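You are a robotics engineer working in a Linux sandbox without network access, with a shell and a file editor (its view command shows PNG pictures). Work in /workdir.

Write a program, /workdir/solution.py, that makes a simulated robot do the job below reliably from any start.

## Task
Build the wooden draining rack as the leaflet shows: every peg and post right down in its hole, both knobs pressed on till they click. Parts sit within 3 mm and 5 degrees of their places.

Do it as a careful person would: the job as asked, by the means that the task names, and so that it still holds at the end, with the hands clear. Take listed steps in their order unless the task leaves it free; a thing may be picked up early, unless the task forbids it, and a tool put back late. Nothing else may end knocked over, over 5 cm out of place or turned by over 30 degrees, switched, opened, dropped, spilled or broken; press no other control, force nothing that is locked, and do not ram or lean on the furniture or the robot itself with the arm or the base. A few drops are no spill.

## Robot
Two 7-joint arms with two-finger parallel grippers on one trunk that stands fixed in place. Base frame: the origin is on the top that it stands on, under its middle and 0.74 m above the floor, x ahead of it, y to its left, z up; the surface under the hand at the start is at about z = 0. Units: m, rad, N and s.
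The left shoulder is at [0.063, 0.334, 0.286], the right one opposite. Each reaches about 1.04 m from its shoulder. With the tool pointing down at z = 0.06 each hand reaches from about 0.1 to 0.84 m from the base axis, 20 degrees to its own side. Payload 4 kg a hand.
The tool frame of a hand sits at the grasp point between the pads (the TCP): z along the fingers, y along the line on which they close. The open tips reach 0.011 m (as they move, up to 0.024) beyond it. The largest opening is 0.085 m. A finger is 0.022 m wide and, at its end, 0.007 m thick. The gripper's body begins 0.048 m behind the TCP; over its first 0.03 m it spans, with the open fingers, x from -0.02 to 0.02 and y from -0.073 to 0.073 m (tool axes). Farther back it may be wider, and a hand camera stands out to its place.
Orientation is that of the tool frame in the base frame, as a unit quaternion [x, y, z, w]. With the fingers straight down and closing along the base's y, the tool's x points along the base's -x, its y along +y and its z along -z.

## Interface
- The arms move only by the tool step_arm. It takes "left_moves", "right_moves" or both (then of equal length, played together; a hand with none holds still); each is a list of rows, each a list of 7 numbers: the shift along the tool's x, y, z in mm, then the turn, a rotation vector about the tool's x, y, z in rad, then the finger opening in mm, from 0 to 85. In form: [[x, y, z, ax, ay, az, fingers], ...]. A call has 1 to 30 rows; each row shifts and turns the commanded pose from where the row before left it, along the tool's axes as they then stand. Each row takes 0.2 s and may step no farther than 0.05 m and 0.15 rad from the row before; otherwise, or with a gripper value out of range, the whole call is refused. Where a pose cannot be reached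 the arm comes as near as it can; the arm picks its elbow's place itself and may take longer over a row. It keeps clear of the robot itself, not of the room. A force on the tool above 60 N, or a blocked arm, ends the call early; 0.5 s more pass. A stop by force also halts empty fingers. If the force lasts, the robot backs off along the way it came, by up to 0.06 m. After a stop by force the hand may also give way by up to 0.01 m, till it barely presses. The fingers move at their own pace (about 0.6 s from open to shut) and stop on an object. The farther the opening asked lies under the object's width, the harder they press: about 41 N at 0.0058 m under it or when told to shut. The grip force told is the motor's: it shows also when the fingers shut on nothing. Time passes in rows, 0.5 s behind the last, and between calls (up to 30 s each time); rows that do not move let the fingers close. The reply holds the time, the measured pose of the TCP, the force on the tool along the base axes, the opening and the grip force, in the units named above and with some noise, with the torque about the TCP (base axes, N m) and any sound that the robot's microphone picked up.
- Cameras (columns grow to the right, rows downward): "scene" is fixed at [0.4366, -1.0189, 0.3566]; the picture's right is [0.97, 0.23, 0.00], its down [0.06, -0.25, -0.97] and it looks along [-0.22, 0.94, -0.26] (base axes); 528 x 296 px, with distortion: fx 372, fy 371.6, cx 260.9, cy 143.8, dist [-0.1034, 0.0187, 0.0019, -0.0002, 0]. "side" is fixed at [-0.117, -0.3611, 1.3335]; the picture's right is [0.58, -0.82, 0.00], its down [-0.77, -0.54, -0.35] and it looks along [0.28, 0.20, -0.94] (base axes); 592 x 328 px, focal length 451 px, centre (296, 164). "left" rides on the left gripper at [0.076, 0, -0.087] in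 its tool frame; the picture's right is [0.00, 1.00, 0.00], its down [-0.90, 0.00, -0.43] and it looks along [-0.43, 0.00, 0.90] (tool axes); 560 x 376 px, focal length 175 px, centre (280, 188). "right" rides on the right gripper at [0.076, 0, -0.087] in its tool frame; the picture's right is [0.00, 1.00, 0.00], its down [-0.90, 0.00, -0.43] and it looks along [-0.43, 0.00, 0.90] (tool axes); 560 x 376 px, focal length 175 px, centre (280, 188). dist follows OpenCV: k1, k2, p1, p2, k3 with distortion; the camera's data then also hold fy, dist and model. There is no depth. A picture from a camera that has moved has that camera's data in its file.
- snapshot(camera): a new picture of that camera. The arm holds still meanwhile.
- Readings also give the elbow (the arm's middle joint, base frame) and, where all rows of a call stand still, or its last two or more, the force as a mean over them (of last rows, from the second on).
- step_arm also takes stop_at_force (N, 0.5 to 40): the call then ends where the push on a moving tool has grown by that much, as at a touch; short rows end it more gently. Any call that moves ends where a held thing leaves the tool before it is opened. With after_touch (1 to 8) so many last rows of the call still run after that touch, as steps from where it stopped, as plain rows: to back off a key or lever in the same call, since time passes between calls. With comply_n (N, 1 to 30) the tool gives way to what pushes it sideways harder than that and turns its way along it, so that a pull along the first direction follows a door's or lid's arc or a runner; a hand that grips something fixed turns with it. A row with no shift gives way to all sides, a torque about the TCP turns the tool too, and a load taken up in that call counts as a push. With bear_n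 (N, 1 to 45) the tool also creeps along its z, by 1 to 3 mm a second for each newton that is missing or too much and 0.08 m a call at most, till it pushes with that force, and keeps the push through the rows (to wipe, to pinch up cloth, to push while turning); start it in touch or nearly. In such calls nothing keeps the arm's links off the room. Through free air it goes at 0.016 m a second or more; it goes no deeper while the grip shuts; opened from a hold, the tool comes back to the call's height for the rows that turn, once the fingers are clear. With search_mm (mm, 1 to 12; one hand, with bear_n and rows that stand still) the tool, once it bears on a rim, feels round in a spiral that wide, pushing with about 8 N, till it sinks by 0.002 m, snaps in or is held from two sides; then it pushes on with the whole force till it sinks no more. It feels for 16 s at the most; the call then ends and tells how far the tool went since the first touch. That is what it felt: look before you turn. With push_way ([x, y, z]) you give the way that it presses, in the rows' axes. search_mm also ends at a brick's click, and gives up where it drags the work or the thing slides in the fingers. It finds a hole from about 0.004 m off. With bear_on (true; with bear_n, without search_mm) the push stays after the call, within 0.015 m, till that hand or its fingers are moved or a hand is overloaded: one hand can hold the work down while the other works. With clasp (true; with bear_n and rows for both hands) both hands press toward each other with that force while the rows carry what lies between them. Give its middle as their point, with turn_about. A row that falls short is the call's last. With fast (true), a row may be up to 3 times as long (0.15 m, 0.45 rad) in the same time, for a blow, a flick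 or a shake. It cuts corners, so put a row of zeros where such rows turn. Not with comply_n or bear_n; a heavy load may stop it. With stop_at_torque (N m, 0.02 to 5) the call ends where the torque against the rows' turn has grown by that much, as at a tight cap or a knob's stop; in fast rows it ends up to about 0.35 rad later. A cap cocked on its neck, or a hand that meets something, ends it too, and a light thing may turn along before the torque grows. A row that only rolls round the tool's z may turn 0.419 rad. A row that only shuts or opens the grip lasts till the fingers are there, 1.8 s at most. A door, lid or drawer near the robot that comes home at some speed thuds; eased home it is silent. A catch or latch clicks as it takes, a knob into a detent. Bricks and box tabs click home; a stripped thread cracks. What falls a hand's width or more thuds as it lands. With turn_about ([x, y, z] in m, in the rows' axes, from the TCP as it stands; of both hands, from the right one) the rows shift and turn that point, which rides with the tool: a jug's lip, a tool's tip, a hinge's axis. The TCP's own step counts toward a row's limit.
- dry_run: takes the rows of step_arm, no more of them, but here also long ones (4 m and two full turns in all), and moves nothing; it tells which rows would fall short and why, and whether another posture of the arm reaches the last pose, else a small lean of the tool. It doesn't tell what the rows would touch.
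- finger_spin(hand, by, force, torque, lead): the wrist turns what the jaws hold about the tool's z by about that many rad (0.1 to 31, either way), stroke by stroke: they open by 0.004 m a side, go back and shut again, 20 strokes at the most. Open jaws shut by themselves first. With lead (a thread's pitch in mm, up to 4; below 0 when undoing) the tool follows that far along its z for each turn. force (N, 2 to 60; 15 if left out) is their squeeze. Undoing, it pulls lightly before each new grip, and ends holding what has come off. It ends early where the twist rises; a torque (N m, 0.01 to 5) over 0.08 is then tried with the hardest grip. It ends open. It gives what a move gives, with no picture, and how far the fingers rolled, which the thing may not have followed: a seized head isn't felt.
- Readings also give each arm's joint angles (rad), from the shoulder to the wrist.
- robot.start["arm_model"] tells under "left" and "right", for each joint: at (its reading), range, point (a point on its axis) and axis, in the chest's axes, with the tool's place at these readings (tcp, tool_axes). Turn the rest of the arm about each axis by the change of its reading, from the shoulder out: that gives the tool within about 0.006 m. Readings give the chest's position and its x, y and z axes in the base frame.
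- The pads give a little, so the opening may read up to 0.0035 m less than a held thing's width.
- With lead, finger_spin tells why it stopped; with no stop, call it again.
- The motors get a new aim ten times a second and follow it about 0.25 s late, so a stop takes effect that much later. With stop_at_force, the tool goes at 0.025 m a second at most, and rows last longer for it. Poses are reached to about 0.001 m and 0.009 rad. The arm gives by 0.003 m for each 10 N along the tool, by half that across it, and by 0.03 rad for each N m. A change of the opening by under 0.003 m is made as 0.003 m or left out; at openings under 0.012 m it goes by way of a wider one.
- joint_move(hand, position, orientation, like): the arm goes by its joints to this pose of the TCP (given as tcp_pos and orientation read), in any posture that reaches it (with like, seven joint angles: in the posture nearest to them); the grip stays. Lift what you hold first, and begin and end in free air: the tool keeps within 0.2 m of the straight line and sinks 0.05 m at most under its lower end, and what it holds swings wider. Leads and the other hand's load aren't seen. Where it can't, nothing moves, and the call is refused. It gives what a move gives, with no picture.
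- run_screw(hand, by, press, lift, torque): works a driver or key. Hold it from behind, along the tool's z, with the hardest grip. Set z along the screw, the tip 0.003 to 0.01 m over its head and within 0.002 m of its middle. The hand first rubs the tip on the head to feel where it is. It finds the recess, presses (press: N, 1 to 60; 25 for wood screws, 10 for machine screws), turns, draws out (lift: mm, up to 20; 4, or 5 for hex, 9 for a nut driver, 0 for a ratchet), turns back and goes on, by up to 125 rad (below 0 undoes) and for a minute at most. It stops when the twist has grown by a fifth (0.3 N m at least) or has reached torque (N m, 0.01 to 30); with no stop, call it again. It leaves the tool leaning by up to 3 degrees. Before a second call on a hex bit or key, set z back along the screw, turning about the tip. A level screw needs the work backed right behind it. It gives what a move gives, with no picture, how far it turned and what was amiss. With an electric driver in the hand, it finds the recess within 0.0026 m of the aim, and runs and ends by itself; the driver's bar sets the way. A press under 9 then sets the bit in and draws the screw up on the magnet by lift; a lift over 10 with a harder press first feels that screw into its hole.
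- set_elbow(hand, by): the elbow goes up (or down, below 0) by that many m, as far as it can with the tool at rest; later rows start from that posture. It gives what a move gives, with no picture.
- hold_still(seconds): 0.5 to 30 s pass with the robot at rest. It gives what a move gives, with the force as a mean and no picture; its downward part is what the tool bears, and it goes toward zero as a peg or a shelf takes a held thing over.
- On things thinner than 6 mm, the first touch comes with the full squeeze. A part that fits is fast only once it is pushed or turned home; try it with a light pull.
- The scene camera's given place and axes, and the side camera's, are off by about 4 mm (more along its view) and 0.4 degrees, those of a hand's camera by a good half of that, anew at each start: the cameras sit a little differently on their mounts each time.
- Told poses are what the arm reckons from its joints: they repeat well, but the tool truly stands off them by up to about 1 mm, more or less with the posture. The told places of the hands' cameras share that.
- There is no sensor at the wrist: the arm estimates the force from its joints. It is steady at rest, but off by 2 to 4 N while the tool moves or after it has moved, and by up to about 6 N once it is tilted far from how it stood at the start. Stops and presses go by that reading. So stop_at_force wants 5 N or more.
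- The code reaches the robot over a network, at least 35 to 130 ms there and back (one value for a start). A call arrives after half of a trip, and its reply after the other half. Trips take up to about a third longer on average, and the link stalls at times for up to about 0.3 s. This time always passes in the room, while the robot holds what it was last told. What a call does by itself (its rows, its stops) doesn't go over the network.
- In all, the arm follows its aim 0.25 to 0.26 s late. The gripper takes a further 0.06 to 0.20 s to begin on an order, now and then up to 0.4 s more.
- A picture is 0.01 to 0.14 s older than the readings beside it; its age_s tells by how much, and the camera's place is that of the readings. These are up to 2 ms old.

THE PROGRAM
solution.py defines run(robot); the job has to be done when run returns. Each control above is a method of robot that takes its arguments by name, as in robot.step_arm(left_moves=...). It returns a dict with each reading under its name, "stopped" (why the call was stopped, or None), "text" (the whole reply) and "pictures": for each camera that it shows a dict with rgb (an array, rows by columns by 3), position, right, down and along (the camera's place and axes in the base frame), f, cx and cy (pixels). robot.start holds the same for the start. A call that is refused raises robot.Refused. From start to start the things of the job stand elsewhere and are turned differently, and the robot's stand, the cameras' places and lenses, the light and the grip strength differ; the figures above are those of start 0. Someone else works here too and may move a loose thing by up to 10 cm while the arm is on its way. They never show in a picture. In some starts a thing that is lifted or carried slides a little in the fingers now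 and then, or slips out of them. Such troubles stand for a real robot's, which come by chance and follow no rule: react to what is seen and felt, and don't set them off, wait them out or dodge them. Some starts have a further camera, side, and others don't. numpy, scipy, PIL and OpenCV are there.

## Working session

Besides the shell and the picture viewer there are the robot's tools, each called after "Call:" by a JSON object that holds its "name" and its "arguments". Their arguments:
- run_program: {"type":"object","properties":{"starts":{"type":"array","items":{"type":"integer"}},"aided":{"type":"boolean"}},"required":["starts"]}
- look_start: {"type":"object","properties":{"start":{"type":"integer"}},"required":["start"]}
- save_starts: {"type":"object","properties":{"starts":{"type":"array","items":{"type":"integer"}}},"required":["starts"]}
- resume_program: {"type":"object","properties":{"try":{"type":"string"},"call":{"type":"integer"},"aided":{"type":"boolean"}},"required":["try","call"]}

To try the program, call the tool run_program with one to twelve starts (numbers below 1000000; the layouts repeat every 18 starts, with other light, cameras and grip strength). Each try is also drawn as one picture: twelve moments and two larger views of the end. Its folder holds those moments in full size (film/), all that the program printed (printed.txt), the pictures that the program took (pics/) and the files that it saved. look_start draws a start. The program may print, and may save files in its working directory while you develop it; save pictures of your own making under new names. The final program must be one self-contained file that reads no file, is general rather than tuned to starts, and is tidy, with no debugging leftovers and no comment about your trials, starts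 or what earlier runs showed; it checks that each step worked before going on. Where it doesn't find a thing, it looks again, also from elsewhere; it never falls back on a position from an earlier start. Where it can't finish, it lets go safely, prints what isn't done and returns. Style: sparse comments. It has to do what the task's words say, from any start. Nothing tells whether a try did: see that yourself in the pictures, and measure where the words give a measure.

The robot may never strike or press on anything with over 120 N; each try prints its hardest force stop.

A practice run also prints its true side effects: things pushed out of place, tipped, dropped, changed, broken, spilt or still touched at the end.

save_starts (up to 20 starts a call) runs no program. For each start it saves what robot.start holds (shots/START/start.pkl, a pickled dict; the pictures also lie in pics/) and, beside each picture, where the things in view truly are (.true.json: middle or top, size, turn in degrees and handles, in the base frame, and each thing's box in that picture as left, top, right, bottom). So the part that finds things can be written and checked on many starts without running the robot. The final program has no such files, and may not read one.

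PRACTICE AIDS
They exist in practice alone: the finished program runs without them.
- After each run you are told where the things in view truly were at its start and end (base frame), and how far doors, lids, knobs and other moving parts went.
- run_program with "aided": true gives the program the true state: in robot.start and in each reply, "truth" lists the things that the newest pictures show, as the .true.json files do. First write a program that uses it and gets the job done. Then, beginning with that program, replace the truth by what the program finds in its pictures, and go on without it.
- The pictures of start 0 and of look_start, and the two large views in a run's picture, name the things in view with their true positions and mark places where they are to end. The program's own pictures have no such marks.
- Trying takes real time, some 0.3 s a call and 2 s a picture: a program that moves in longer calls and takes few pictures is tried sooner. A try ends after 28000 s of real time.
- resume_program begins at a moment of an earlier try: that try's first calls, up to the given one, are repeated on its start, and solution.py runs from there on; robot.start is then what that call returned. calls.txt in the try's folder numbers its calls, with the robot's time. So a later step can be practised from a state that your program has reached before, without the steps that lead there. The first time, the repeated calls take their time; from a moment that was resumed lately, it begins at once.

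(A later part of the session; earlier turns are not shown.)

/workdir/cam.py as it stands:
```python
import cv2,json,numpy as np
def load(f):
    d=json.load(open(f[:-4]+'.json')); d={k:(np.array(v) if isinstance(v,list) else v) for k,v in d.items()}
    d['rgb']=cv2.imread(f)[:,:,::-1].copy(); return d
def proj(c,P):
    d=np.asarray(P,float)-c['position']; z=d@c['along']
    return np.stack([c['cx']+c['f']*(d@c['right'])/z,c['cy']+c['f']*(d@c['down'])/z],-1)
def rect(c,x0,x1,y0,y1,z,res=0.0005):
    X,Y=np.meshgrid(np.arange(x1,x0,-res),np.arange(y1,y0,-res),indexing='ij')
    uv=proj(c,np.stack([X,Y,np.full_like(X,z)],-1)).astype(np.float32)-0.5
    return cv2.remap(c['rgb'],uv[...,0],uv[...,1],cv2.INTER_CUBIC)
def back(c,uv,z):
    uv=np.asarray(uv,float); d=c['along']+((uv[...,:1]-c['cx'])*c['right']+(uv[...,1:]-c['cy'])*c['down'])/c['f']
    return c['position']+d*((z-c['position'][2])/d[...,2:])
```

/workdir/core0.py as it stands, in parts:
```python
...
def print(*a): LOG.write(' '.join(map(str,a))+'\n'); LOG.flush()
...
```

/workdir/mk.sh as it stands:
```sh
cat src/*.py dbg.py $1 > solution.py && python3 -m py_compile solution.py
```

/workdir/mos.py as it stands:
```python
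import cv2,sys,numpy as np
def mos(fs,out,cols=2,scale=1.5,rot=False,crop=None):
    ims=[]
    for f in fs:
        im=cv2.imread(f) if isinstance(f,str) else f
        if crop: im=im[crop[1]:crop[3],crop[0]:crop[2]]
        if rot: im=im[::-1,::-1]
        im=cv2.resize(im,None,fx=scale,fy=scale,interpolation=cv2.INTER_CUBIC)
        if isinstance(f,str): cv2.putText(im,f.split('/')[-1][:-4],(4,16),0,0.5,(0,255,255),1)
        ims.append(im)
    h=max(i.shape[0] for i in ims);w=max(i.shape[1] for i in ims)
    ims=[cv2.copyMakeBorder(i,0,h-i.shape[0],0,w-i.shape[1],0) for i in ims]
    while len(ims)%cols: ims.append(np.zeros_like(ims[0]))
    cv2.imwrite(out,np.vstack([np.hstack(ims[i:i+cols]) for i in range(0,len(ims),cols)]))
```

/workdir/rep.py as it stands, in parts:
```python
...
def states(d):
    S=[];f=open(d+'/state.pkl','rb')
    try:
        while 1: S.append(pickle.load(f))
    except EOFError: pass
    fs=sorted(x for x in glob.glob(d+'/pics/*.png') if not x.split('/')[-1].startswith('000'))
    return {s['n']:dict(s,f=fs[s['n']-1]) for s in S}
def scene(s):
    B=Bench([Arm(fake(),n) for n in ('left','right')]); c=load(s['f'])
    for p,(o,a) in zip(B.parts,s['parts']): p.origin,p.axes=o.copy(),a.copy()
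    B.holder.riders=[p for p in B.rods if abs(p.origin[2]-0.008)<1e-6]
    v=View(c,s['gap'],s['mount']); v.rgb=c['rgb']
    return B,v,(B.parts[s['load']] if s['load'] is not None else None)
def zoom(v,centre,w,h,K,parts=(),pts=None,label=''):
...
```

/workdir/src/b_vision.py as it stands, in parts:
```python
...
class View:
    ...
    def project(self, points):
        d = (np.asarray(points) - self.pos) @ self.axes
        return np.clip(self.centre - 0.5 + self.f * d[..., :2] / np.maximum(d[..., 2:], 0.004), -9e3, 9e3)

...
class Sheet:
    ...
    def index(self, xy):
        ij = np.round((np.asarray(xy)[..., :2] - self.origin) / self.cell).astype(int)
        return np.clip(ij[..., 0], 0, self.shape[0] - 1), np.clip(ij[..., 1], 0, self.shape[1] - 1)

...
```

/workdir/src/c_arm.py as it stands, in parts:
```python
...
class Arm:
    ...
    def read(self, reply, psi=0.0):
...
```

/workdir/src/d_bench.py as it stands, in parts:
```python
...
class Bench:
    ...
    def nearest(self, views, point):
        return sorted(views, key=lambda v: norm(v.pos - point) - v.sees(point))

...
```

```bash
cd /workdir && cat src/e_job.py
```

```text
# ---------------------------------------------------------------- the job

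TILTS = {PEG: (0.15, 0.3, 0.0, 0.45, -0.15, 0.6), POST: (0.0, 0.15, 0.3, -0.15, 0.45),
         KNOB: (0.0, 0.15, -0.15, 0.3, -0.3, 0.45, -0.45, 0.6, -0.6, 0.7, -0.7),
         POT: (0.0, 0.15, -0.15, 0.3, -0.3, 0.45, 0.6), BAR: (-0.3, -0.45)}
POKES = [(0, 0)] * 2 + [r * heading(a) for r in (0.0018, 0.0033) for a in (0, 2.1, 4.2, 1.05, 3.15, 5.25)]
OUTLOOKS = [[(0.30, 0.42, 0.36, 0, 0.15), (0.30, 0.15, 0.36, 0, 0.15),
             (0.30, 0.02, 0.36, -1.57, 0), (0.33, 0.22, 0.36, -2.9, 0)],
            [(0.22, 0.56, 0.36, 1.2, 0), (0.40, 0.30, 0.38, 0, 0), (0.24, 0.10, 0.34, -2.6, 0)]]


def foot_in_hand(kind, tilt, along):
    """Where a part's foot lies in the tool frame when it is held upright, this far along from its middle."""
    low = (finger_reach(kind.width) - kind.pinch) * np.cos(tilt) + 0.011 * abs(np.sin(tilt))
    return kind.pinch * UP - np.array([along, 0, max(kind.grip, low + 0.003)]) @ frame(0.0, tilt)


@dataclasses.dataclass
class Grasp:
    cost: float
    arm: Arm
    opening: float
    pick: np.ndarray
    put: np.ndarray


class Job:
    def __init__(self, robot):
        self.arms = [Arm(robot, name) for name in ('right', 'left')]
        self.bench = Bench(self.arms)
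        self.active = None

    # ---- getting about

    def way(self, arm, goal, opening=0.0, then=()):
        """A path to the goal that the arm can follow and go on from, or None. The other arm makes room."""
        if self.active not in (None, arm):
            self.park(self.active)
        relief, opening = self.bench.relief(arm.load), max(opening, arm.opening, arm.gap)
        paths = relief.routes(arm, arm.pose, goal, opening, arm.cargo())
        return next((p for p in paths if arm.can(dense([*p, *then]))), None)

    def fly(self, arm, path, opening=None, watch=None, detours=2):
        """Follows the path; comes down gently, and only if the watched part is still in its place."""
        self.active = arm
        aloft = np.argmax(norm((path - path[-1]) * (1, 1, 0, 1, 1)) < 1e-6) + 1
        if not arm.follow(path[:aloft], opening):
            path = self.way(arm, path[-1]) if detours and not arm.stopped else None
            if path is None:
                raise Trouble('the %s arm was held up' % arm.name)
            return self.fly(arm, path, opening, watch, detours - 1)
        if watch and not self.bench.sight(arm.look(), watch):
            raise Trouble('the %s is not where it was' % watch.kind.name)
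        if aloft < len(path) and arm.shift(path[-1, :3] - arm.tcp, stop_at_force=12):
            raise Trouble('the %s hand met something' % arm.name)

    def travel(self, arm, goal):
        """Goes to the goal if it can, and tells whether it did."""
        path = self.way(arm, np.array(goal, float))
        if path is not None:
            self.fly(arm, path)
        return path is not None

    def park(self, arm):
        rest = np.r_[arm.shoulder[:2] + (0.12, 0.31 * arm.side), 0.40, 1.2 * arm.side, 0.0]
        self.active = arm
        if not self.travel(arm, rest):
            arm.follow([raised(arm.pose, max(0.38 - arm.tcp[2], 0))])
            if arm.tcp[2] < 0.27 or not arm.swing(rest):
                raise Trouble('the %s arm cannot get out of the way' % arm.name)
        self.active = None

    def nudge(self, arm, target):
        """Brings the foot of the held part to the target, and tells whether it met something on the way."""
        for _ in range(5):
            miss = target - arm.load.origin
            if norm(miss[:2]) < 0.0005 and abs(miss[2]) < 0.002:
                break
            if arm.shift(miss * (1, 1, abs(miss[2]) > 0.002), stop_at_force=8):
                return True
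        return False

    # ---- looking round

    def held(self):
        return [arm.load for arm in self.arms if arm.load]

    def survey(self):
        """Finds the parts from above, from further places if need be. Returns each arm's views."""
        views = {arm: [] for arm in self.arms}
        for poses in OUTLOOKS:
            for arm in sorted(self.arms, key=lambda a: a is not self.active):
                for pose in poses:
                    if self.travel(arm, np.multiply(pose, (1, arm.side, 1, arm.side, 1))):
                        views[arm].append(arm.look().without(self.held(), 3))
            every = sum(views.values(), [])
            missed = self.bench.find_all(every, self.held())
            if not missed:
                return views
        raise Trouble('cannot find the ' + ' and the '.join(p.kind.name for p in missed))

    def calibrate(self, arm):
        base = self.bench.base
        over = np.r_[max(base.origin[0], 0.22), base.origin[1], 0.22, 0.0, 0.0]
        out = arm.wrist(over)[:2]
        over[:2] += out / norm(out) * max(0.29 - norm(out), 0)
        views = []
        for roll in (-2.0, 0.0, 2.0):
            over[3] = arm.bearing(over) + roll * arm.side
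            if self.travel(arm, over):
                views.append(arm.look())
        mount, pose, error = calibrate(views, base.pose, arm.mount)
        note('cal', arm.name, mount * 1000, pose, error)
        arm.mount = mount
        base.put(pose)
        return views

    def prepare(self):
        bench = self.bench
        for arm in self.arms:
            arm.follow([raised(arm.pose, max(0.38 - arm.tcp[2], 0))], 0.085)
        for arm in sorted(self.arms, key=lambda a: -a.side * a.tcp[1]):
            self.park(arm)
        views = self.survey()
        every = sum(views.values(), [])
        bench.map_clutter(every)
        for arm in self.arms[::-1]:
            views[arm] += self.calibrate(arm)
            for view in views[arm]:
                view.remount(arm.mount)
        bench.find_all(every, [])
        bench.map_clutter(sum(views.values(), []))

    # ---- choosing a grasp

    def stances(self, arm, relief, opening, offset, tilt, foot, psi=None, count=2):
        """The best few hand poses, unlike each other, that put a point of the tool frame at the foot."""
        bearing = arm.bearing(np.r_[foot, 0, 0])
        psi = bearing + (np.arange(-3.1, 3.11, 0.1) if psi is None else wrap(np.asarray(psi) - bearing))
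        poses = np.c_[np.tile(foot, (len(psi), 1)), psi, np.full(len(psi), tilt)]
        poses[:, :3] = spread(-(frame(0.0, tilt) @ offset)[None], poses)[:, 0]
        hand = spread(gripper_underside(round(opening, 3), round(tilt, 2)), poses)
        eye = spread((frame(0.0, tilt) @ CAMERA)[None], poses)
        mark = lift(foot, max(foot[2], BASE[2]) + HOVER)
        hidden = relief.overlap(mark + np.linspace(0.15, 1, 18)[:, None] * (eye - mark), 0.004) > 0
        cost = (np.maximum(arm.strain(poses), arm.strain(raised(poses, 0.05))) + relief.crowding(hand)
                + 5 * hidden + 0.1 * abs(psi - bearing))
        best = []
        while len(best) < count and cost.min() < 100:
            k = cost.argmin()
            best.append((cost[k], poses[k]))
            cost[abs(psi - psi[k]) < 0.8] = np.inf
        return best

    def grasps(self, part, seat):
        """Ways to bring the part's foot to the seat."""
        kind, relief, options = part.kind, self.bench.relief(part), []
        for arm, (rank, tilt), along in itertools.product(self.arms, enumerate(TILTS[kind]),
                                                          (0.012, 0.045) if kind is BAR else (0.0,)):
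            offset = foot_in_hand(kind, tilt, along)
            puts = self.stances(arm, relief, kind.loose, offset, tilt, seat, self.headings(part, self.bench.base))
            for opening in (kind.opening, kind.width + 0.008):
                picks = self.stances(arm, relief, opening, offset, tilt, part.origin, self.headings(part, part))
                extra = 0.35 * rank + 0.7 * (arm is not self.active) + 60 * along + 300 * (kind.opening - opening)
                options += [Grasp(a + b + extra, arm, opening, pick, put) for a, pick in picks for b, put in puts]
        return options

    def headings(self, part, stand):
        return stand.pose[2] + np.array([0, np.pi]) if part.kind is BAR else None

    # ---- picking up

    def hover(self, part, pose):
        return raised(pose, part.top + 0.047 - pose[2])

    def approach(self, part, seat):
        """A grasp with which an arm can take the part to the seat, and the path to above the part."""
        options, relief = self.grasps(part, seat), self.bench.relief(part)
        for _ in range(min(len(options), 30)):
            options.sort(key=lambda o: o.cost)
            grasp = options.pop(0)
            arm, pick, put = grasp.arm, grasp.pick, grasp.put
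            note('plan', part.kind.name, grasp.cost, arm.name, grasp.opening, pick, put)
            path = self.way(arm, self.hover(part, pick), grasp.opening, [pick])
            if path is not None:
                cargo = (part.at(part.kind.cloud) - pick[:3]) @ frame(*pick[3:])
                for onward in relief.routes(arm, pick, raised(put, 0.04), part.kind.width, cargo)[:3]:
                    if arm.can(dense([*path, pick, *onward, put])):
                        return grasp, path
            for other in options:
                unlike = norm(other.pick - pick if path is None else other.put - put)
                other.cost += 3 * (other.arm is arm and unlike < 0.35)
        raise Trouble('no hand can bring the %s to its place' % part.kind.name)

    def pick(self, part, seat):
        bench, kind = self.bench, part.kind
        grasp, path = self.approach(part, seat)
        arm, pick = grasp.arm, grasp.pick
        stand = bench.holder if part in bench.holder.riders else part
        before = part.pose
        self.fly(arm, path, grasp.opening, stand)
        if not bench.sight(arm.look(), stand):
            raise Trouble('the %s is not where it was' % stand.kind.name)
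        swing = wrap(part.pose[2] - before[2])
        pick = np.r_[part.origin[:2] + turn(pick[:2] - before[:2], swing), pick[2], pick[3] + swing, pick[4]]
        arm.follow([np.r_[pick[:2], arm.tcp[2], pick[3:]]])
        if arm.shift(pick[:3] - arm.tcp, stop_at_force=8):
            raise Trouble('the hand met something on its way to the %s' % kind.name)
        arm.grip(0.0)
        if abs(arm.gap - kind.width + 0.001) > 0.003:
            arm.grip(grasp.opening)
            raise Trouble('the %s is not between the fingers' % kind.name)
        if stand is not part:
            stand.riders.remove(part)
        part.origin -= arm.axes[:, 1] * (arm.axes[:, 1] @ (part.at((0, 0, kind.grip)) - arm.tcp))
        arm.carry(part)
        arm.shift(0.025 * UP, 0.01)

    # ---- putting in

    def deliver(self, arm, spot, height):
        """Carries the held part upright to a height over a spot given in the base's frame."""
        part, base = arm.load, self.bench.base
        offset, up = arm.hold[0], arm.hold[1][:, 2]
        for _, put in self.stances(arm, self.bench.relief(part), part.kind.loose, offset,
                                   np.arctan2(-up[0], -up[2]), base.at(spot), self.headings(part, base), 5):
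            path = self.way(arm, raised(put, height - spot[2]), then=[put])
            if path is not None:
                return self.fly(arm, path, watch=base)
        raise Trouble('the %s cannot be brought to its place' % part.kind.name)

    def sight_base(self, arm):
        view = arm.look()
        if not self.bench.sight(view, self.bench.base):
            raise Trouble('the base is not where it was')
        return view

    def gauge(self, arm, view, reach):
        """Corrects where the held part's foot is; a long part is taken to have swung about the pinch."""
        part = arm.load
        for _ in range(2):
            move, agree = trace(view.close_up() if part.kind is KNOB else view, part, reach, high=0.025)
            note('   gauge', move * 1000, agree)
            if agree > 0.5:
                if part.kind is not KNOB:
                    swing = np.cross(UP, -move) @ arm.axes[:, 1] / (arm.tcp - part.origin)[2]
                    part.axes = Rotation.from_rotvec(swing * arm.axes[:, 1]).as_matrix() @ part.axes
                part.origin = part.origin + move
                arm.carry(part)
                return
            reach *= 2.5

    def lower(self, arm, depth, force, pace=0.004):
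        """Lowers the held part's foot to the depth, and tells whether it met something before."""
        return arm.shift((depth - arm.load.origin[2]) * UP, pace, stop_at_force=force)

    def touched(self, arm, level):
        """The held part's foot has met a face at this level, which shows how low it hangs."""
        arm.load.origin = lift(arm.load.origin, level - 0.0005)
        arm.carry(arm.load)

    def release(self, arm, spot):
        """Lets go of the part at its spot on the base, and tells how far above that it seemed to be."""
        part, base = arm.load, self.bench.base
        excess = part.origin[2] - spot[2]
        note('RESULT', part.kind.name, (part.origin - base.at(spot)) * 1000)
        arm.carry(None)
        part.origin, part.axes = base.at(spot), base.axes
        base.riders.append(part)
        arm.grip(part.kind.loose)
        arm.shift((self.hover(part, arm.pose) - arm.pose)[:3])
        return excess

    def tamp(self, part, force):
        """Presses on a fitted part's top with shut fingers, and tells how much too high that stands."""
        relief, tip = self.bench.relief(part), finger_reach(0.0) * UP
        options = [(cost + 20 * abs(tilt) + (arm is not self.active), arm, pose)
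                   for arm, tilt in itertools.product(self.arms, (0.0, 0.15, -0.15, 0.3))
                   for cost, pose in self.stances(arm, relief, 0.0, tip, tilt, lift(part.origin, part.top))]
        for _, arm, pose in sorted(options, key=lambda o: o[0]):
            path = self.way(arm, raised(pose, 0.03), then=[pose])
            if path is not None:
                break
        else:
            raise Trouble('no hand can press on the %s' % part.kind.name)
        self.fly(arm, path, 0.0, self.bench.base)
        self.sight_base(arm)
        arm.shift(lift(part.origin, part.top + 0.01) - arm.tcp - arm.axes @ tip, stop_at_force=8)
        if arm.shift((part.top - 0.01 - (arm.tcp + arm.axes @ tip)[2]) * UP, 0.003, stop_at_force=8):
            arm.press(force, 6)
        excess = (arm.tcp + arm.axes @ tip)[2] - part.top
        note('RESULT tamp', part.kind.name, excess * 1000, 'snap' in arm.heard)
        arm.shift(0.03 * UP)
        return excess

    def enter(self, arm, spot, offset):
        """One try at getting the held part's foot into its hole."""
        part, base, rim = arm.load, self.bench.base, BASE[2]
        self.sight_base(arm)
        if self.nudge(arm, base.at(lift(spot, rim + HOVER))):
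            self.touched(arm, rim)
            self.nudge(arm, lift(part.origin, rim + HOVER))
        self.gauge(arm, arm.look(), 0.006)
        if part.lean > 0.04:
            return False
        self.nudge(arm, base.at(lift(spot[:2] + offset, rim + 0.004)))
        if self.lower(arm, rim - 0.006, 7, 0.002) and part.origin[2] > rim - 0.0015:
            self.touched(arm, rim)
        else:
            self.lower(arm, spot[2] - 0.006, 14)
        note('   lowered', offset, (part.origin - base.at(spot)) * 1000)
        return part.origin[2] < rim - 0.007

    def plug(self, arm, spot):
        part = arm.load
        self.deliver(arm, spot, BASE[2] + SIGHT)
        for offset in POKES:
            if self.enter(arm, spot, offset):
                break
            arm.shift((BASE[2] + SIGHT - part.origin[2]) * UP, 0.015)
            if part.lean > 0.04:
                self.deliver(arm, spot, BASE[2] + SIGHT)
        else:
            raise Trouble('the %s does not go into its hole' % part.kind.name)
        arm.press(20)
        excess = self.release(arm, spot)
        move, agree = trace(self.sight_base(arm), part, 0.003, 0.025, 0.06)
        note('   check', move * 1000, agree)
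        if abs(excess) > 0.003 and part.kind is not POT and abs(self.tamp(part, 25)) > 0.003:
            raise Trouble('the %s is not right down in its hole (slipped)' % part.kind.name)

    def fit_rail(self, arm, spot):
        rail, base = arm.load, self.bench.base
        top = HOLE_FLOOR + POST.height
        self.deliver(arm, spot, top + 0.02)
        for attempt in range(3):
            self.nudge(arm, base.at(lift(spot, top + HOVER) + (0, 0.035, 0)))
            view = self.sight_base(arm)
            pose, agree = Shape(RAIL, RAIL_BORES, 0.6, rail.origin[2]).fit(view, rail.pose, 0.005, 0.024)
            note('   rail', (pose - rail.pose) * 1000, agree)
            if agree > 0.4:
                rail.put(pose)
                arm.carry(rail)
            for _ in range(3):
                swing = wrap(2 * (base.pose[2] - rail.pose[2])) / 2
                if abs(swing) > 0.0015:
                    arm.follow([arm.pose + [0, 0, 0, swing, 0]])
            self.nudge(arm, base.at(lift(spot, top + 0.004)))
            self.lower(arm, spot[2] - 0.012, 12)
            note('   lowered', attempt, (rail.origin - base.at(spot)) * 1000)
            if rail.origin[2] > spot[2] + 0.008:
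                arm.press(12, search_mm=4)
            if abs(rail.origin[2] - spot[2]) < 0.008:
                break
            arm.shift((top + HOVER - rail.origin[2]) * UP, 0.01)
        else:
            raise Trouble('the rail does not go onto the posts')
        arm.press(15)
        self.release(arm, spot)
        self.sight_base(arm)

    def fit_knob(self, arm, spot):
        knob, top = arm.load, HOLE_FLOOR + POST.height
        self.deliver(arm, spot, top + 0.018)
        arm.heard = ''
        for attempt in range(3):
            self.gauge(arm, self.sight_base(arm), 0.005)
            self.nudge(arm, self.bench.base.at(lift(spot, top + 0.003)))
            self.lower(arm, spot[2] - 0.008, 10)
            note('   lowered', attempt, (knob.origin - self.bench.base.at(spot)) * 1000)
            if knob.origin[2] > top - 0.004:
                arm.press(12, search_mm=3)
            if knob.origin[2] < top - 0.004:
                break
            arm.shift((top + 0.018 - knob.origin[2]) * UP)
        else:
            raise Trouble('the knob does not go onto its post')
        arm.press(30, 6)
        self.release(arm, spot)
        self.sight_base(arm)
        for force in (38, 45):
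            if not any('snap' in a.heard for a in self.arms):
                self.tamp(knob, force)
        if not any('snap' in a.heard for a in self.arms):
            raise Trouble('the knob does not click')

    # ---- the order of work

    def steps(self):
        bench = self.bench
        return ([(post, self.plug, lift(hole, HOLE_FLOOR)) for post, hole in zip(bench.rods, POST_HOLES)]
                + [(bench.rail, self.fit_rail, lift(np.mean(POST_HOLES, 0), RAIL_LEVEL))]
                + [(knob, self.fit_knob, lift(hole, RAIL_LEVEL + RAIL[2])) for knob, hole in zip(bench.knobs, POST_HOLES)]
                + [(peg, self.plug, lift(hole, HOLE_FLOOR)) for peg, hole in zip(bench.rods[2:], PEG_HOLES)]
                + [(bench.pot, self.plug, lift(POT_HOLE, HOLE_FLOOR))])

    def fit(self, part, method, spot):
        self.bench.confirmed = []
        for attempt in range(4):
            try:
                if attempt:
                    self.survey()
                if part in self.bench.base.riders:
                    return
                if part not in self.held():
                    self.pick(part, self.bench.base.at(spot))
                for arm in self.arms:
                    arm.heard = ''
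                return method(next(arm for arm in self.arms if arm.load is part), spot)
            except Trouble as trouble:
                print('Looking again:', trouble)
                note('TROUBLE', trouble)
                if 'slipped' in str(trouble):
                    self.active.look()
                    try:
                        self.survey()
                    except Trouble:
                        pass
                    raise
        raise Trouble('the %s is not fitted' % part.kind.name)

    def build(self):
        self.prepare()
        for step_ in self.steps():
            self.fit(*step_)
        self.park(self.active)


def run(robot):
    try:
        Job(robot).build()
    except Trouble as e:
        print('Not done:', e)
```

```bash
cd /workdir && cat dev.py rep.py x1.py t13.py && ls runs | tail -40 && ls runs/014_201 && tail -30 runs/014_201/log.txt
```

```text
import glob,json,sys,time,cv2,numpy as np,pickle,types
from cam import load
from mos import mos
from truth import truth
OFFLINE=True
for f in sorted(glob.glob('src/*.py'))+['dbg.py']: exec(compile(open(f).read(),f,'exec'))
def things(s):
    N={}
    for t in truth(s%18): N.setdefault(t['name'],[]).append(t)
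    return N
def tp(t): return np.array([*t['centre'][:2],np.radians(t['yaw'])])
def fake(s=0): return types.SimpleNamespace(start=pickle.load(open(f'shots/{s%18}/start.pkl','rb')))
from dev import *
import dev
def states(d):
    S=[];f=open(d+'/state.pkl','rb')
    try:
        while 1: S.append(pickle.load(f))
    except EOFError: pass
    fs=sorted(x for x in glob.glob(d+'/pics/*.png') if not x.split('/')[-1].startswith('000'))
    return {s['n']:dict(s,f=fs[s['n']-1]) for s in S}
def scene(s):
    B=Bench([Arm(fake(),n) for n in ('left','right')]); c=load(s['f'])
    for p,(o,a) in zip(B.parts,s['parts']): p.origin,p.axes=o.copy(),a.copy()
    B.holder.riders=[p for p in B.rods if abs(p.origin[2]-0.008)<1e-6]
    v=View(c,s['gap'],s['mount']); v.rgb=c['rgb']
    return B,v,(B.parts[s['load']] if s['load'] is not None else None)
def zoom(v,centre,w,h,K,parts=(),pts=None,label=''):
    x0,y0=int(np.clip(centre[0]-w/2,0,560-w)),int(np.clip(centre[1]-h/2,0,376-h))
    im=cv2.resize(v.rgb[y0:y0+h,x0:x0+w,::-1],None,fx=K,fy=K,interpolation=cv2.INTER_CUBIC)
    def dr(U,col):
        for u in U: cv2.circle(im,tuple(np.round((u-[x0,y0]+0.5)*K-0.5).astype(int)),0 if K<4 else 1,col,-1)
    for p in parts:
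        for s in p.solids(): dr(outline(v,s)[0][::2],(0,255,0))
    if pts is not None: dr(v.project(pts),(0,0,255))
    cv2.putText(im,str(label),(2,12),0,0.45,(0,255,255),1)
    return im
if __name__=='__main__':
    out=[]
    for a in sys.argv[1:]:
        d,ns=a.split(':'); d=glob.glob('runs/'+d.replace('_','_start'))[0]; S=states(d)
        for n in ns.split(','):
            B,v,p=scene(S[int(n)])
            out.append(zoom(v,(280,200),90,150,3,[p] if p else [],BASE_SHAPE.points(v,B.base.pose)[0],a.split(':')[0]+':'+n))
    mos(out,'viz/a.png',6,1)

def run(robot):
    J=Job(robot); R,L=J.arms
    for arm in J.arms: arm.follow([raised(arm.pose, max(0.38 - arm.tcp[2], 0))], 0.085)
    for arm in sorted(J.arms, key=lambda a: -a.side * a.tcp[1]): J.park(arm)
    J.travel(L,(0.2,-0.1,0.32,-1.5,0))
    def go(by,n):
        row=[*(L.axes.T@np.array(by)*1000/n),0,0,0,85]
        d=robot.dry_run(left_moves=[row]*n)['text']
        r=robot.step_arm(left_moves=[row]*n); L.read(r,L.pose[3])
        print(by,n,L.tcp,'DRY',d[:200],'|REAL',[l[:260] for l in r['text'].split('\n') if 'reach' in l],r['stopped'])
    go((-0.15,-0.25,0),15)
    go((0,0,0),2)
    go((0.03,0.05,0),3)
    go((0.03,0.05,0),3)
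    go((0.09,0.15,0),9)
    go((-0.15,-0.25,0),15)
    r=robot.step_arm(left_moves=[[0,0,0,0,0,0,85]])
    try:
        r=robot.joint_move(hand='left',position=list(r['left_tcp_pos']),orientation=list(r['left_orientation']),like=list(r['left_joint angles'])); L.read(r,L.pose[3]); print('jm',L.tcp)
    except robot.Refused as e: print('refused',e)
    go((0.03,0.05,0),3)
    go((0.12,0.2,0),12)
    go((0.3,0,0.2),15)
    go((0.3,0,0.2),15)
    go((-0.06,0,-0.04),3)
    go((-0.06,0,-0.04),3)
from rep import *
out=[];out2=[]
for d,P in (('014_start115',(0.355,0.361,0.006)),('014_start201',(0.274,-0.041,0.036)),('014_start302',(0.094,0.623,0.011))):
    S=states('runs/'+d); L=open('runs/'+d+'/log.txt').read()
    n0=int(L[L.index('slipped'):].split('look#')[1].split()[0])
    V=[scene(S[n])[1] for n in S if n>=n0]; B=scene(S[n0])[0]; P=np.array(P)
    for v in B.nearest(V,P)[:4]:
        out.append(zoom(v,v.project(P),100,100,4,label=d))
mos(out,'viz/a.png',4,1)
006_start30
007_start18
007_start19
007_start23
007_start25
007_start26
007_start30
007_start35
007_start45
008_start22
009_start22
010_start18
010_start19
010_start23
010_start24
010_start25
010_start30
011_start101
011_start104
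011_start108
011_start113
011_start115
011_start120
012_start115
013_start104
013_start115
013_start120
013_start200
013_start201
013_start202
013_start204
013_start207
014_start115
014_start120
014_start200
014_start201
014_start302
014_start303
014_start304
014_start305ls: cannot access 'runs/014_201': No such file or directory
```

View /workdir/start0/pics/000_side.png

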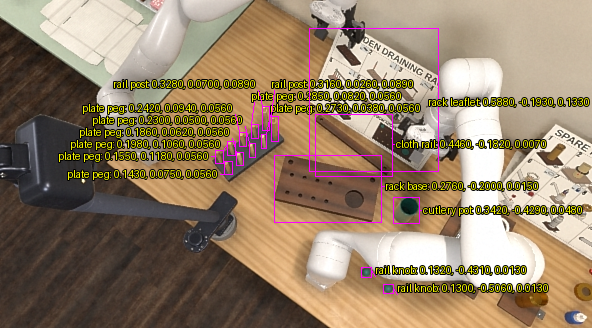

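View /workdir/start0/pics/000_scene.png

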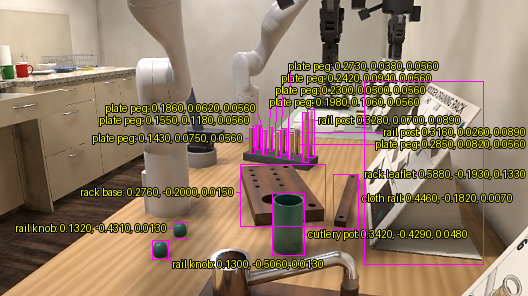

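```bash
cd /workdir && for d in 115 201 302; do echo == $d; grep -n -B7 -A2 "slipped" runs/014_start$d/log.txt | cut -c1-200; done; ls runs/014_start201; cat runs/014_start201/printed.txt | head -40
```

```text
== 115
508-TROUBLE the peg does not go into its hole
509-   dry left 16 every row is in reach
510-      l t560 29 [375.0 50.7 360.5] -2.349 -0.004 F-1,0,-1 g11.5 foot [384.2 59.9 270.6]   
511-      l t567 28 [301.1 420.6 361.3] -0.002 0.144 F-2,0,-1 g11.5 foot [275.0 420.9 274.3]   
512-    look#73 l
513-   dry left 6 every row is in reach
514-      l t568 11 [325.6 344.7 361.5] -0.007 0.146 F-1,1,-0 g0.0 foot [299.3 345.6 274.6]  STOP  the held thing left the tool; the commanded pose  (heard: thud)
515:TROUBLE the peg slipped out of the fingers
516-    look#74 l
517-   dry left 5 every row is in reach
== 201
584-   sight holder [0.390 0.078 -0.657] 1.000
585-      l t706 1 [183.3 273.8 149.9] -0.421 0.449 F-0,-1,2 g30.4    
586-      l t709 2 [181.9 274.7 97.1] -0.422 0.450 F0,0,1 g30.4  {'stop_a': 8}  
587-      l t710 2 [181.8 274.7 97.1] -0.422 0.450 F0,1,1 g12.1    
588-      l t712 3 [182.0 274.2 122.5] -0.422 0.450 F1,-0,0 g12.1 foot [180.4 274.9 33.4]   
589-   dry left 10 every row is in reach
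590-      l t717 26 [271.0 -23.9 287.8] -1.575 0.455 F2,-1,-1 g0.0 foot [271.3 -21.7 198.7]  STOP  the held thing left the tool; the commanded pose  (heard: thud)
591:TROUBLE the peg slipped out of the fingers
592-    look#88 l
593-   dry left 13 every row is in reach
== 302
299-   stayed holder [-1.4 1.3 -6.5] 0.982
300-   stayed pot [1.115 1.635 -0.000] 0.915
301-   dry right 10 every row is in reach
302-      r t364 19 [347.3 -452.9 400.2] 0.851 0.001 F-0,1,-1 g38.0    
303-      r t368 18 [180.0 -640.3 399.3] -1.203 0.000 F-1,0,0 g38.0    
304-   dry left 17 every row is in reach
305-      l t370 21 [239.4 599.3 399.7] 1.172 -0.001 F-2,0,1 g0.0 foot [241.5 604.8 370.0]  STOP  the held thing left the tool; the commanded pose  (heard: thud)
306:TROUBLE the knob slipped out of the fingers
307-    look#50 l
308-   dry left 8 every row is in reach
calls.txt
film
film.png
log.txt
pics
printed.txt
solution.py
state.pkl
Looking again: the peg slipped out of the fingers
Not done: the peg slipped out of the fingers
```

```bash
cd /workdir && sed -n 1,140p runs/014_start303/log.txt | cut -c1-170 | tail -75
```

```text
    look#9 l
   dry left 5 every row is in reach
      l t88 16 [225.7 -32.4 220.7] -1.145 -0.001 F-1,1,1 g85.2    
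      l t89 1 [225.8 -32.3 220.7] -1.143 -0.001 F-2,1,1 g85.2  {'stop_a': 12}  
    look#10 l
   dry left 5 every row is in reach
      l t93 17 [225.8 -31.2 220.1] 0.860 -0.004 F-1,1,0 g85.2    
      l t94 1 [225.8 -32.5 220.3] 0.856 -0.004 F-1,1,0 g85.2  {'stop_a': 12}  
    look#11 l
cal left [-0.243 3.221 -0.666 -1.477 1.776 0.314] [0.223 -0.029 -1.107] 0.140
   dry left 17 every row is in reach
      l t99 19 [426.0 288.8 398.6] 1.009 0.004 F-0,-1,0 g85.2    
      l t103 18 [177.6 638.9 401.0] 1.203 -0.000 F0,0,1 g85.2    
   dry right 14 every row is in reach
      r t108 22 [396.0 -351.4 399.0] 0.938 0.007 F-1,-2,-1 g85.2    
      r t113 21 [223.4 -29.8 400.7] 3.078 0.006 F1,-1,-0 g85.2    
      r t121 5 [223.1 -29.8 220.7] 3.074 0.004 F0,0,2 g85.2  {'stop_a': 12}  
    look#12 r
   dry right 5 every row is in reach
      r t125 17 [223.5 -28.6 220.5] 1.075 0.004 F1,1,0 g85.2    
      r t126 1 [223.7 -30.1 220.3] 1.078 0.004 F1,1,0 g85.2  {'stop_a': 12}  
    look#13 r
   dry right 5 every row is in reach
      r t130 17 [223.4 -28.7 220.1] -0.938 -0.002 F0,-2,1 g85.2    
      r t131 1 [223.1 -30.0 219.8] -0.934 -0.002 F0,-1,1 g85.2  {'stop_a': 12}  
    look#14 r
cal right [1.407 -0.486 -2.524 1.193 1.907 0.619] [0.224 -0.027 -1.108] 0.193
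   stayed base [0.057 -1.179 0.103] 0.943
   stayed holder [0.066 -0.231 -0.264] 1.000
   stayed rail [-1.401 0.897 0.624] 0.974
   stayed pot [0.994 1.917 0.000] 0.897
   stayed knob [0.278 0.168 -0.000] 1.000
   stayed knob [-0.299 -0.020 -0.000] 1.000
plan post 1.280 right 0.034 [0.322 0.183 0.130 1.599 0.000] [0.214 0.109 0.132 1.234 0.000]
   dry right 7 every row is in reach
   dry right 12 every row is in reach
      r t139 22 [320.9 183.0 220.8] 1.605 -0.003 F-1,-2,0 g34.5    
    look#15 r
   sight holder [0.346 2.891 -0.625] 0.525
TROUBLE the holder is not where it was
   dry right 13 every row is in reach
      r t143 18 [447.9 -143.9 360.5] 0.881 0.058 F0,0,0 g34.5    
      r t147 17 [298.1 -419.0 361.1] -0.006 0.146 F1,0,2 g34.5    
    look#16 r
   dry right 6 every row is in reach
      r t150 11 [299.9 -149.2 360.5] -0.002 0.158 F0,-1,1 g34.5    
      r t151 1 [301.1 -150.8 360.7] -0.004 0.158 F0,-0,1 g34.5  {'stop_a': 12}  
    look#17 r
   dry right 6 every row is in reach
      r t155 14 [299.2 -19.6 359.6] 1.576 0.004 F1,-2,0 g34.5    
      r t156 1 [300.1 -19.9 360.1] 1.574 0.004 F0,-1,0 g34.5  {'stop_a': 12}  
    look#18 r
   dry right 5 every row is in reach
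      r t159 14 [329.5 -220.7 360.4] 2.899 0.006 F0,1,-0 g34.5    
      r t160 1 [330.9 -219.5 360.2] 2.897 0.004 F0,-0,-0 g34.5  {'stop_a': 12}  
    look#19 r
   dry right 10 every row is in reach
      r t165 19 [346.8 -454.1 399.7] 0.856 0.001 F1,1,1 g34.5    
      r t169 18 [179.7 -639.3 401.1] -1.208 -0.002 F1,-0,-0 g34.5    
   dry left 7 every row is in reach
      l t173 17 [301.5 420.2 401.1] -0.000 0.146 F-1,4,0 g85.2    
      l t176 2 [300.0 420.2 359.8] 0.002 0.148 F-2,1,1 g85.2  {'stop_a': 12}  
    look#20 l
   dry left 5 every row is in reach
      l t179 11 [299.9 149.0 358.4] 0.002 0.148 F-0,6,1 g85.2    
    look#21 l
   dry left 5 every row is in reach
      l t183 14 [299.4 20.5 360.3] -1.576 0.004 F0,1,-0 g85.2    
    look#22 l
   dry left 5 every row is in reach
      l t186 14 [329.3 220.2 359.5] -2.893 -0.003 F-1,2,2 g85.2    
      l t187 1 [330.3 220.1 359.3] -2.893 -0.000 F-2,2,1 g85.2  {'stop_a': 12}  
    look#23 l
   stayed base [-0.035 0.100 0.265] 0.943
   stayed holder [0.015 0.199 0.522] 1.000
```

```bash
cd /workdir && tail -5 runs/014_start201/calls.txt | cut -c1-200; wc -l runs/014_start201/calls.txt; tail -2 runs/014_start302/calls.txt | cut -c1-100; cat > x1.py <<'E'

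def run(robot):
    import json
    t=robot.snapshot(camera='scene')
    print(t.keys())
    for x in t['truth']:
        if 'peg' in x['name'] or 'knob' in x['name']: print(json.dumps(x))
E
sh mk.sh x1.py; cat truth.py; python3 -c "
import json;d=json.load(open('shots/0/pics/000_scene.true.json'));print(json.dumps(d)[:1500])"; ls shots/0 shots/0/pics
```

```text
455 744.5 s step_arm
456 744.6 s dry_run
457 744.7 s dry_run
458 744.7 s dry_run
459 744.8 s dry_run
459 runs/014_start201/calls.txt
284 463.6 s step_arm
285 463.7 s snapshot
import json,glob,pickle,numpy as np
def truth(s):
    out={}
    for f in glob.glob(f'shots/{s}/pics/*.true.json'):
        for t in json.load(open(f))['things']:
            out[(t['name'],tuple(t['centre']))]=t
    return list(out.values())
if __name__=='__main__':
  for s in range(18):
    T=truth(s)
    d=pickle.load(open(f'shots/{s}/start.pkl','rb'))
    print(s,'L',d['left_tcp_pos'],'R',d['right_tcp_pos'],'sh',d['arm_model']['left']['point'][0],d['arm_model']['right']['point'][0],d['chest position'], list(d['pictures']), d['pictures']['right']['f'],d['pictures']['right']['rgb'].shape)
    pegs=[t for t in T if t['name']=='plate peg']
    print('   pegs',len(pegs),np.mean([t['centre'] for t in pegs],0).round(3),pegs[0]['yaw'],pegs[0]['size'])
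    for t in T:
        if t['name']!='plate peg': print('  ',t['name'],t['centre'],t['size'],t['yaw'],end=';')
    print()
{"time_s": 0.0, "things": [{"name": "rack base", "centre": [0.276, -0.2, 0.015], "size": [0.3, 0.144, 0.03], "yaw": -68.0, "tilt": 0, "foot_top_z": [0.0, 0.03], "box": [240, 164, 325, 226]}, {"name": "plate peg", "centre": [0.143, 0.075, 0.056], "size": [0.012, 0.012, 0.095], "yaw": -106.0, "tilt": 0, "foot_top_z": [0.008, 0.103], "box": [249, 128, 254, 153]}, {"name": "plate peg", "centre": [0.155, 0.118, 0.056], "size": [0.012, 0.012, 0.095], "yaw": -106.0, "tilt": 0, "foot_top_z": [0.008, 0.103], "box": [256, 125, 260, 149]}, {"name": "plate peg", "centre": [0.186, 0.062, 0.056], "size": [0.012, 0.012, 0.095], "yaw": -106.0, "tilt": 0, "foot_top_z": [0.008, 0.103], "box": [262, 130, 266, 154]}, {"name": "plate peg", "centre": [0.198, 0.106, 0.056], "size": [0.012, 0.012, 0.095], "yaw": -106.0, "tilt": 0, "foot_top_z": [0.008, 0.103], "box": [269, 127, 272, 151]}, {"name": "plate peg", "centre": [0.23, 0.05, 0.056], "size": [0.012, 0.012, 0.095], "yaw": -106.0, "tilt": 0, "foot_top_z": [0.008, 0.103], "box": [275, 130, 280, 157]}, {"name": "plate peg", "centre": [0.242, 0.094, 0.056], "size": [0.012, 0.012, 0.095], "yaw": -106.0, "tilt": 0, "foot_top_z": [0.008, 0.103], "box": [281, 128, 286, 154]}, {"name": "plate peg", "centre": [0.273, 0.038, 0.056], "size": [0.012, 0.012, 0.095], "yaw": -106.0, "tilt": 0, "foot_top_z": [0.008, 0.103], "box": [288, 132, 293, 159]}, {"name": "plate peg", "centre": [0.285, 0.082, 0.056], "size": [0.012, 0.012, 0.095], "yaw": -106.0, "tilt"
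shots/0:
pics
start.pkl

shots/0/pics:
000_left.json
000_left.png
000_left.true.json
000_right.json
000_right.png
000_right.true.json
000_scene.json
000_scene.png
000_scene.true.json
000_side.json
000_side.png
000_side.true.json
```

Call:
{"name": "resume_program", "arguments": {"try": "014_start201", "call": 455, "aided": true}}

```text
start 201: the program ran to its end; ended at 745 s after 1 calls; force stops 0; side effects: none; picture: runs/015_start201/film.png
truly, at the start (base frame, m): rack base middle [0.302, -0.07, 0.015], turned -89.0 degrees; plate peg middle [0.181, 0.231, 0.056], turned -92.0 degrees; plate peg middle [0.183, 0.276, 0.056], turned -92.0 degrees; plate peg middle [0.226, 0.229, 0.056], turned -92.0 degrees; plate peg middle [0.228, 0.274, 0.056], turned -92.0 degrees; plate peg middle [0.271, 0.228, 0.056], turned -92.0 degrees; plate peg middle [0.273, 0.273, 0.056], turned -92.0 degrees; plate peg middle [0.316, 0.226, 0.056], turned -92.0 degrees; plate peg middle [0.318, 0.271, 0.056], turned -92.0 degrees; rail post middle [0.361, 0.225, 0.089], turned -92.0 degrees; rail post middle [0.363, 0.27, 0.089], turned -92.0 degrees; cloth rail middle [0.431, -0.219, 0.007], turned -82.0 degrees; cutlery pot middle [0.35, -0.318, 0.048], turned 175.0 degrees; rail knob middle [0.271, -0.316, 0.013], turned 96.0 degrees; rail knob middle [0.258, -0.358, 0.013], turned 0.0 degrees; rack leaflet middle [0.587, -0.04, 0.133], turned -90.0 degrees
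truly, at the end (base frame, m): rack base middle [0.302, -0.07, 0.015], turned -89.0 degrees; plate peg middle [0.255, -0.035, 0.058], turned -136.0 degrees; plate peg middle [0.274, -0.041, 0.036], turned 170.0 degrees; plate peg middle [0.253, 0.044, 0.058], turned 86.0 degrees; plate peg middle [0.254, 0.004, 0.058], turned 170.0 degrees; plate peg middle [0.313, -0.034, 0.058], turned 129.0 degrees; plate peg middle [0.314, -0.074, 0.058], turned 100.0 degrees; plate peg middle [0.311, 0.046, 0.058], turned 119.0 degrees; plate peg middle [0.312, 0.006, 0.058], turned 92.0 degrees; rail post middle [0.351, 0.06, 0.091], turned 25.0 degrees; rail post middle [0.357, -0.196, 0.091], turned -139.0 degrees; cloth rail middle [0.354, -0.069, 0.152], turned -89.0 degrees; cutlery pot middle [0.35, -0.318, 0.048], turned 175.0 degrees; rail knob middle [0.357, -0.196, 0.172], turned -168.0 degrees; rail knob middle [0.351, 0.06, 0.172], turned -108.0 degrees; base seal middle [0.238, -0.53, 0.023], turned -90.0 degrees
truly, parts that move: white pizza box lid flap turns from 90 (shut) to 0 (open) degrees: 0 at the start, 0 to 0 on the way, 0 at the end
dict_keys(['stopped', 'text', 'taken', 'truth', 'pictures'])
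{"name": "plate peg", "centre": [0.255, -0.035, 0.058], "size": [0.012, 0.012, 0.095], "yaw": -136.0, "tilt": 0, "foot_top_z": [0.01, 0.105]}
{"name": "plate peg", "centre": [0.274, -0.041, 0.036], "size": [0.012, 0.012, 0.095], "yaw": 170.0, "tilt": 90, "foot_top_z": [0.028, 0.044]}
{"name": "plate peg", "centre": [0.253, 0.044, 0.058], "size": [0.012, 0.012, 0.095], "yaw": 86.0, "tilt": 0, "foot_top_z": [0.01, 0.105]}
{"name": "plate peg", "centre": [0.254, 0.004, 0.058], "size": [0.012, 0.012, 0.095], "yaw": 170.0, "tilt": 0, "foot_top_z": [0.01, 0.105]}
{"name": "plate peg", "centre": [0.313, -0.034, 0.058], "size": [0.012, 0.012, 0.095], "yaw": 129.0, "tilt": 0, "foot_top_z": [0.01, 0.105]}
{"name": "plate peg", "centre": [0.314, -0.074, 0.058], "size": [0.012, 0.012, 0.095], "yaw": 100.0, "tilt": 0, "foot_top_z": [0.01, 0.105]}
{"name": "plate peg", "centre": [0.311, 0.046, 0.058], "size": [0.012, 0.012, 0.095], "yaw": 119.0, "tilt": 0, "foot_top_z": [0.01, 0.105]}
{"name": "plate peg", "centre": [0.312, 0.006, 0.058], "size": [0.012, 0.012, 0.095], "yaw": 92.0, "tilt": 0, "foot_top_z": [0.01, 0.105]}
{"name": "rail knob", "centre": [0.357, -0.196, 0.172], "size": [0.024, 0.023, 0.025], "yaw": -168.0, "tilt": 0, "foot_top_z": [0.159, 0.184]}
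{"name": "rail knob", "centre": [0.351, 0.06, 0.172], "size": [0.024, 0.023, 0.025], "yaw": -108.0, "tilt": 0, "foot_top_z": [0.159, 0.184]}
```

```bash
cd /workdir && cat > t14.py <<'E'
from rep import *
out=[]
for d,P in (('014_start115',(0.355,0.361,0.006)),('014_start201',(0.274,-0.041,0.036))):
    S=states('runs/'+d); L=open('runs/'+d+'/log.txt').read()
    n0=int(L[L.index('slipped'):].split('look#')[1].split()[0])
    V=[scene(S[n])[1] for n in S if n>n0]; B=scene(S[n0])[0]; P=np.array(P)
    for v in B.nearest(V,P)[:2]:
        c=v.project(P); rgb=v.rgb
        out.append(zoom(v,c,80,80,3,label=d))
        for nm,im in (('light',v.light*200+128),('red',v.red*600+128),('yellow',v.yellow*600+128),('gold',v.gold*400),('jade',v.jade*400)):
            v.rgb=np.repeat(np.clip(im,0,255).astype(np.uint8)[...,None],3,2); out.append(zoom(v,c,80,80,3,label=nm))
        v.rgb=rgb
mos(out,'viz/a.png',6,1)
E
python3 t14.py
```

```text
(no output)
```

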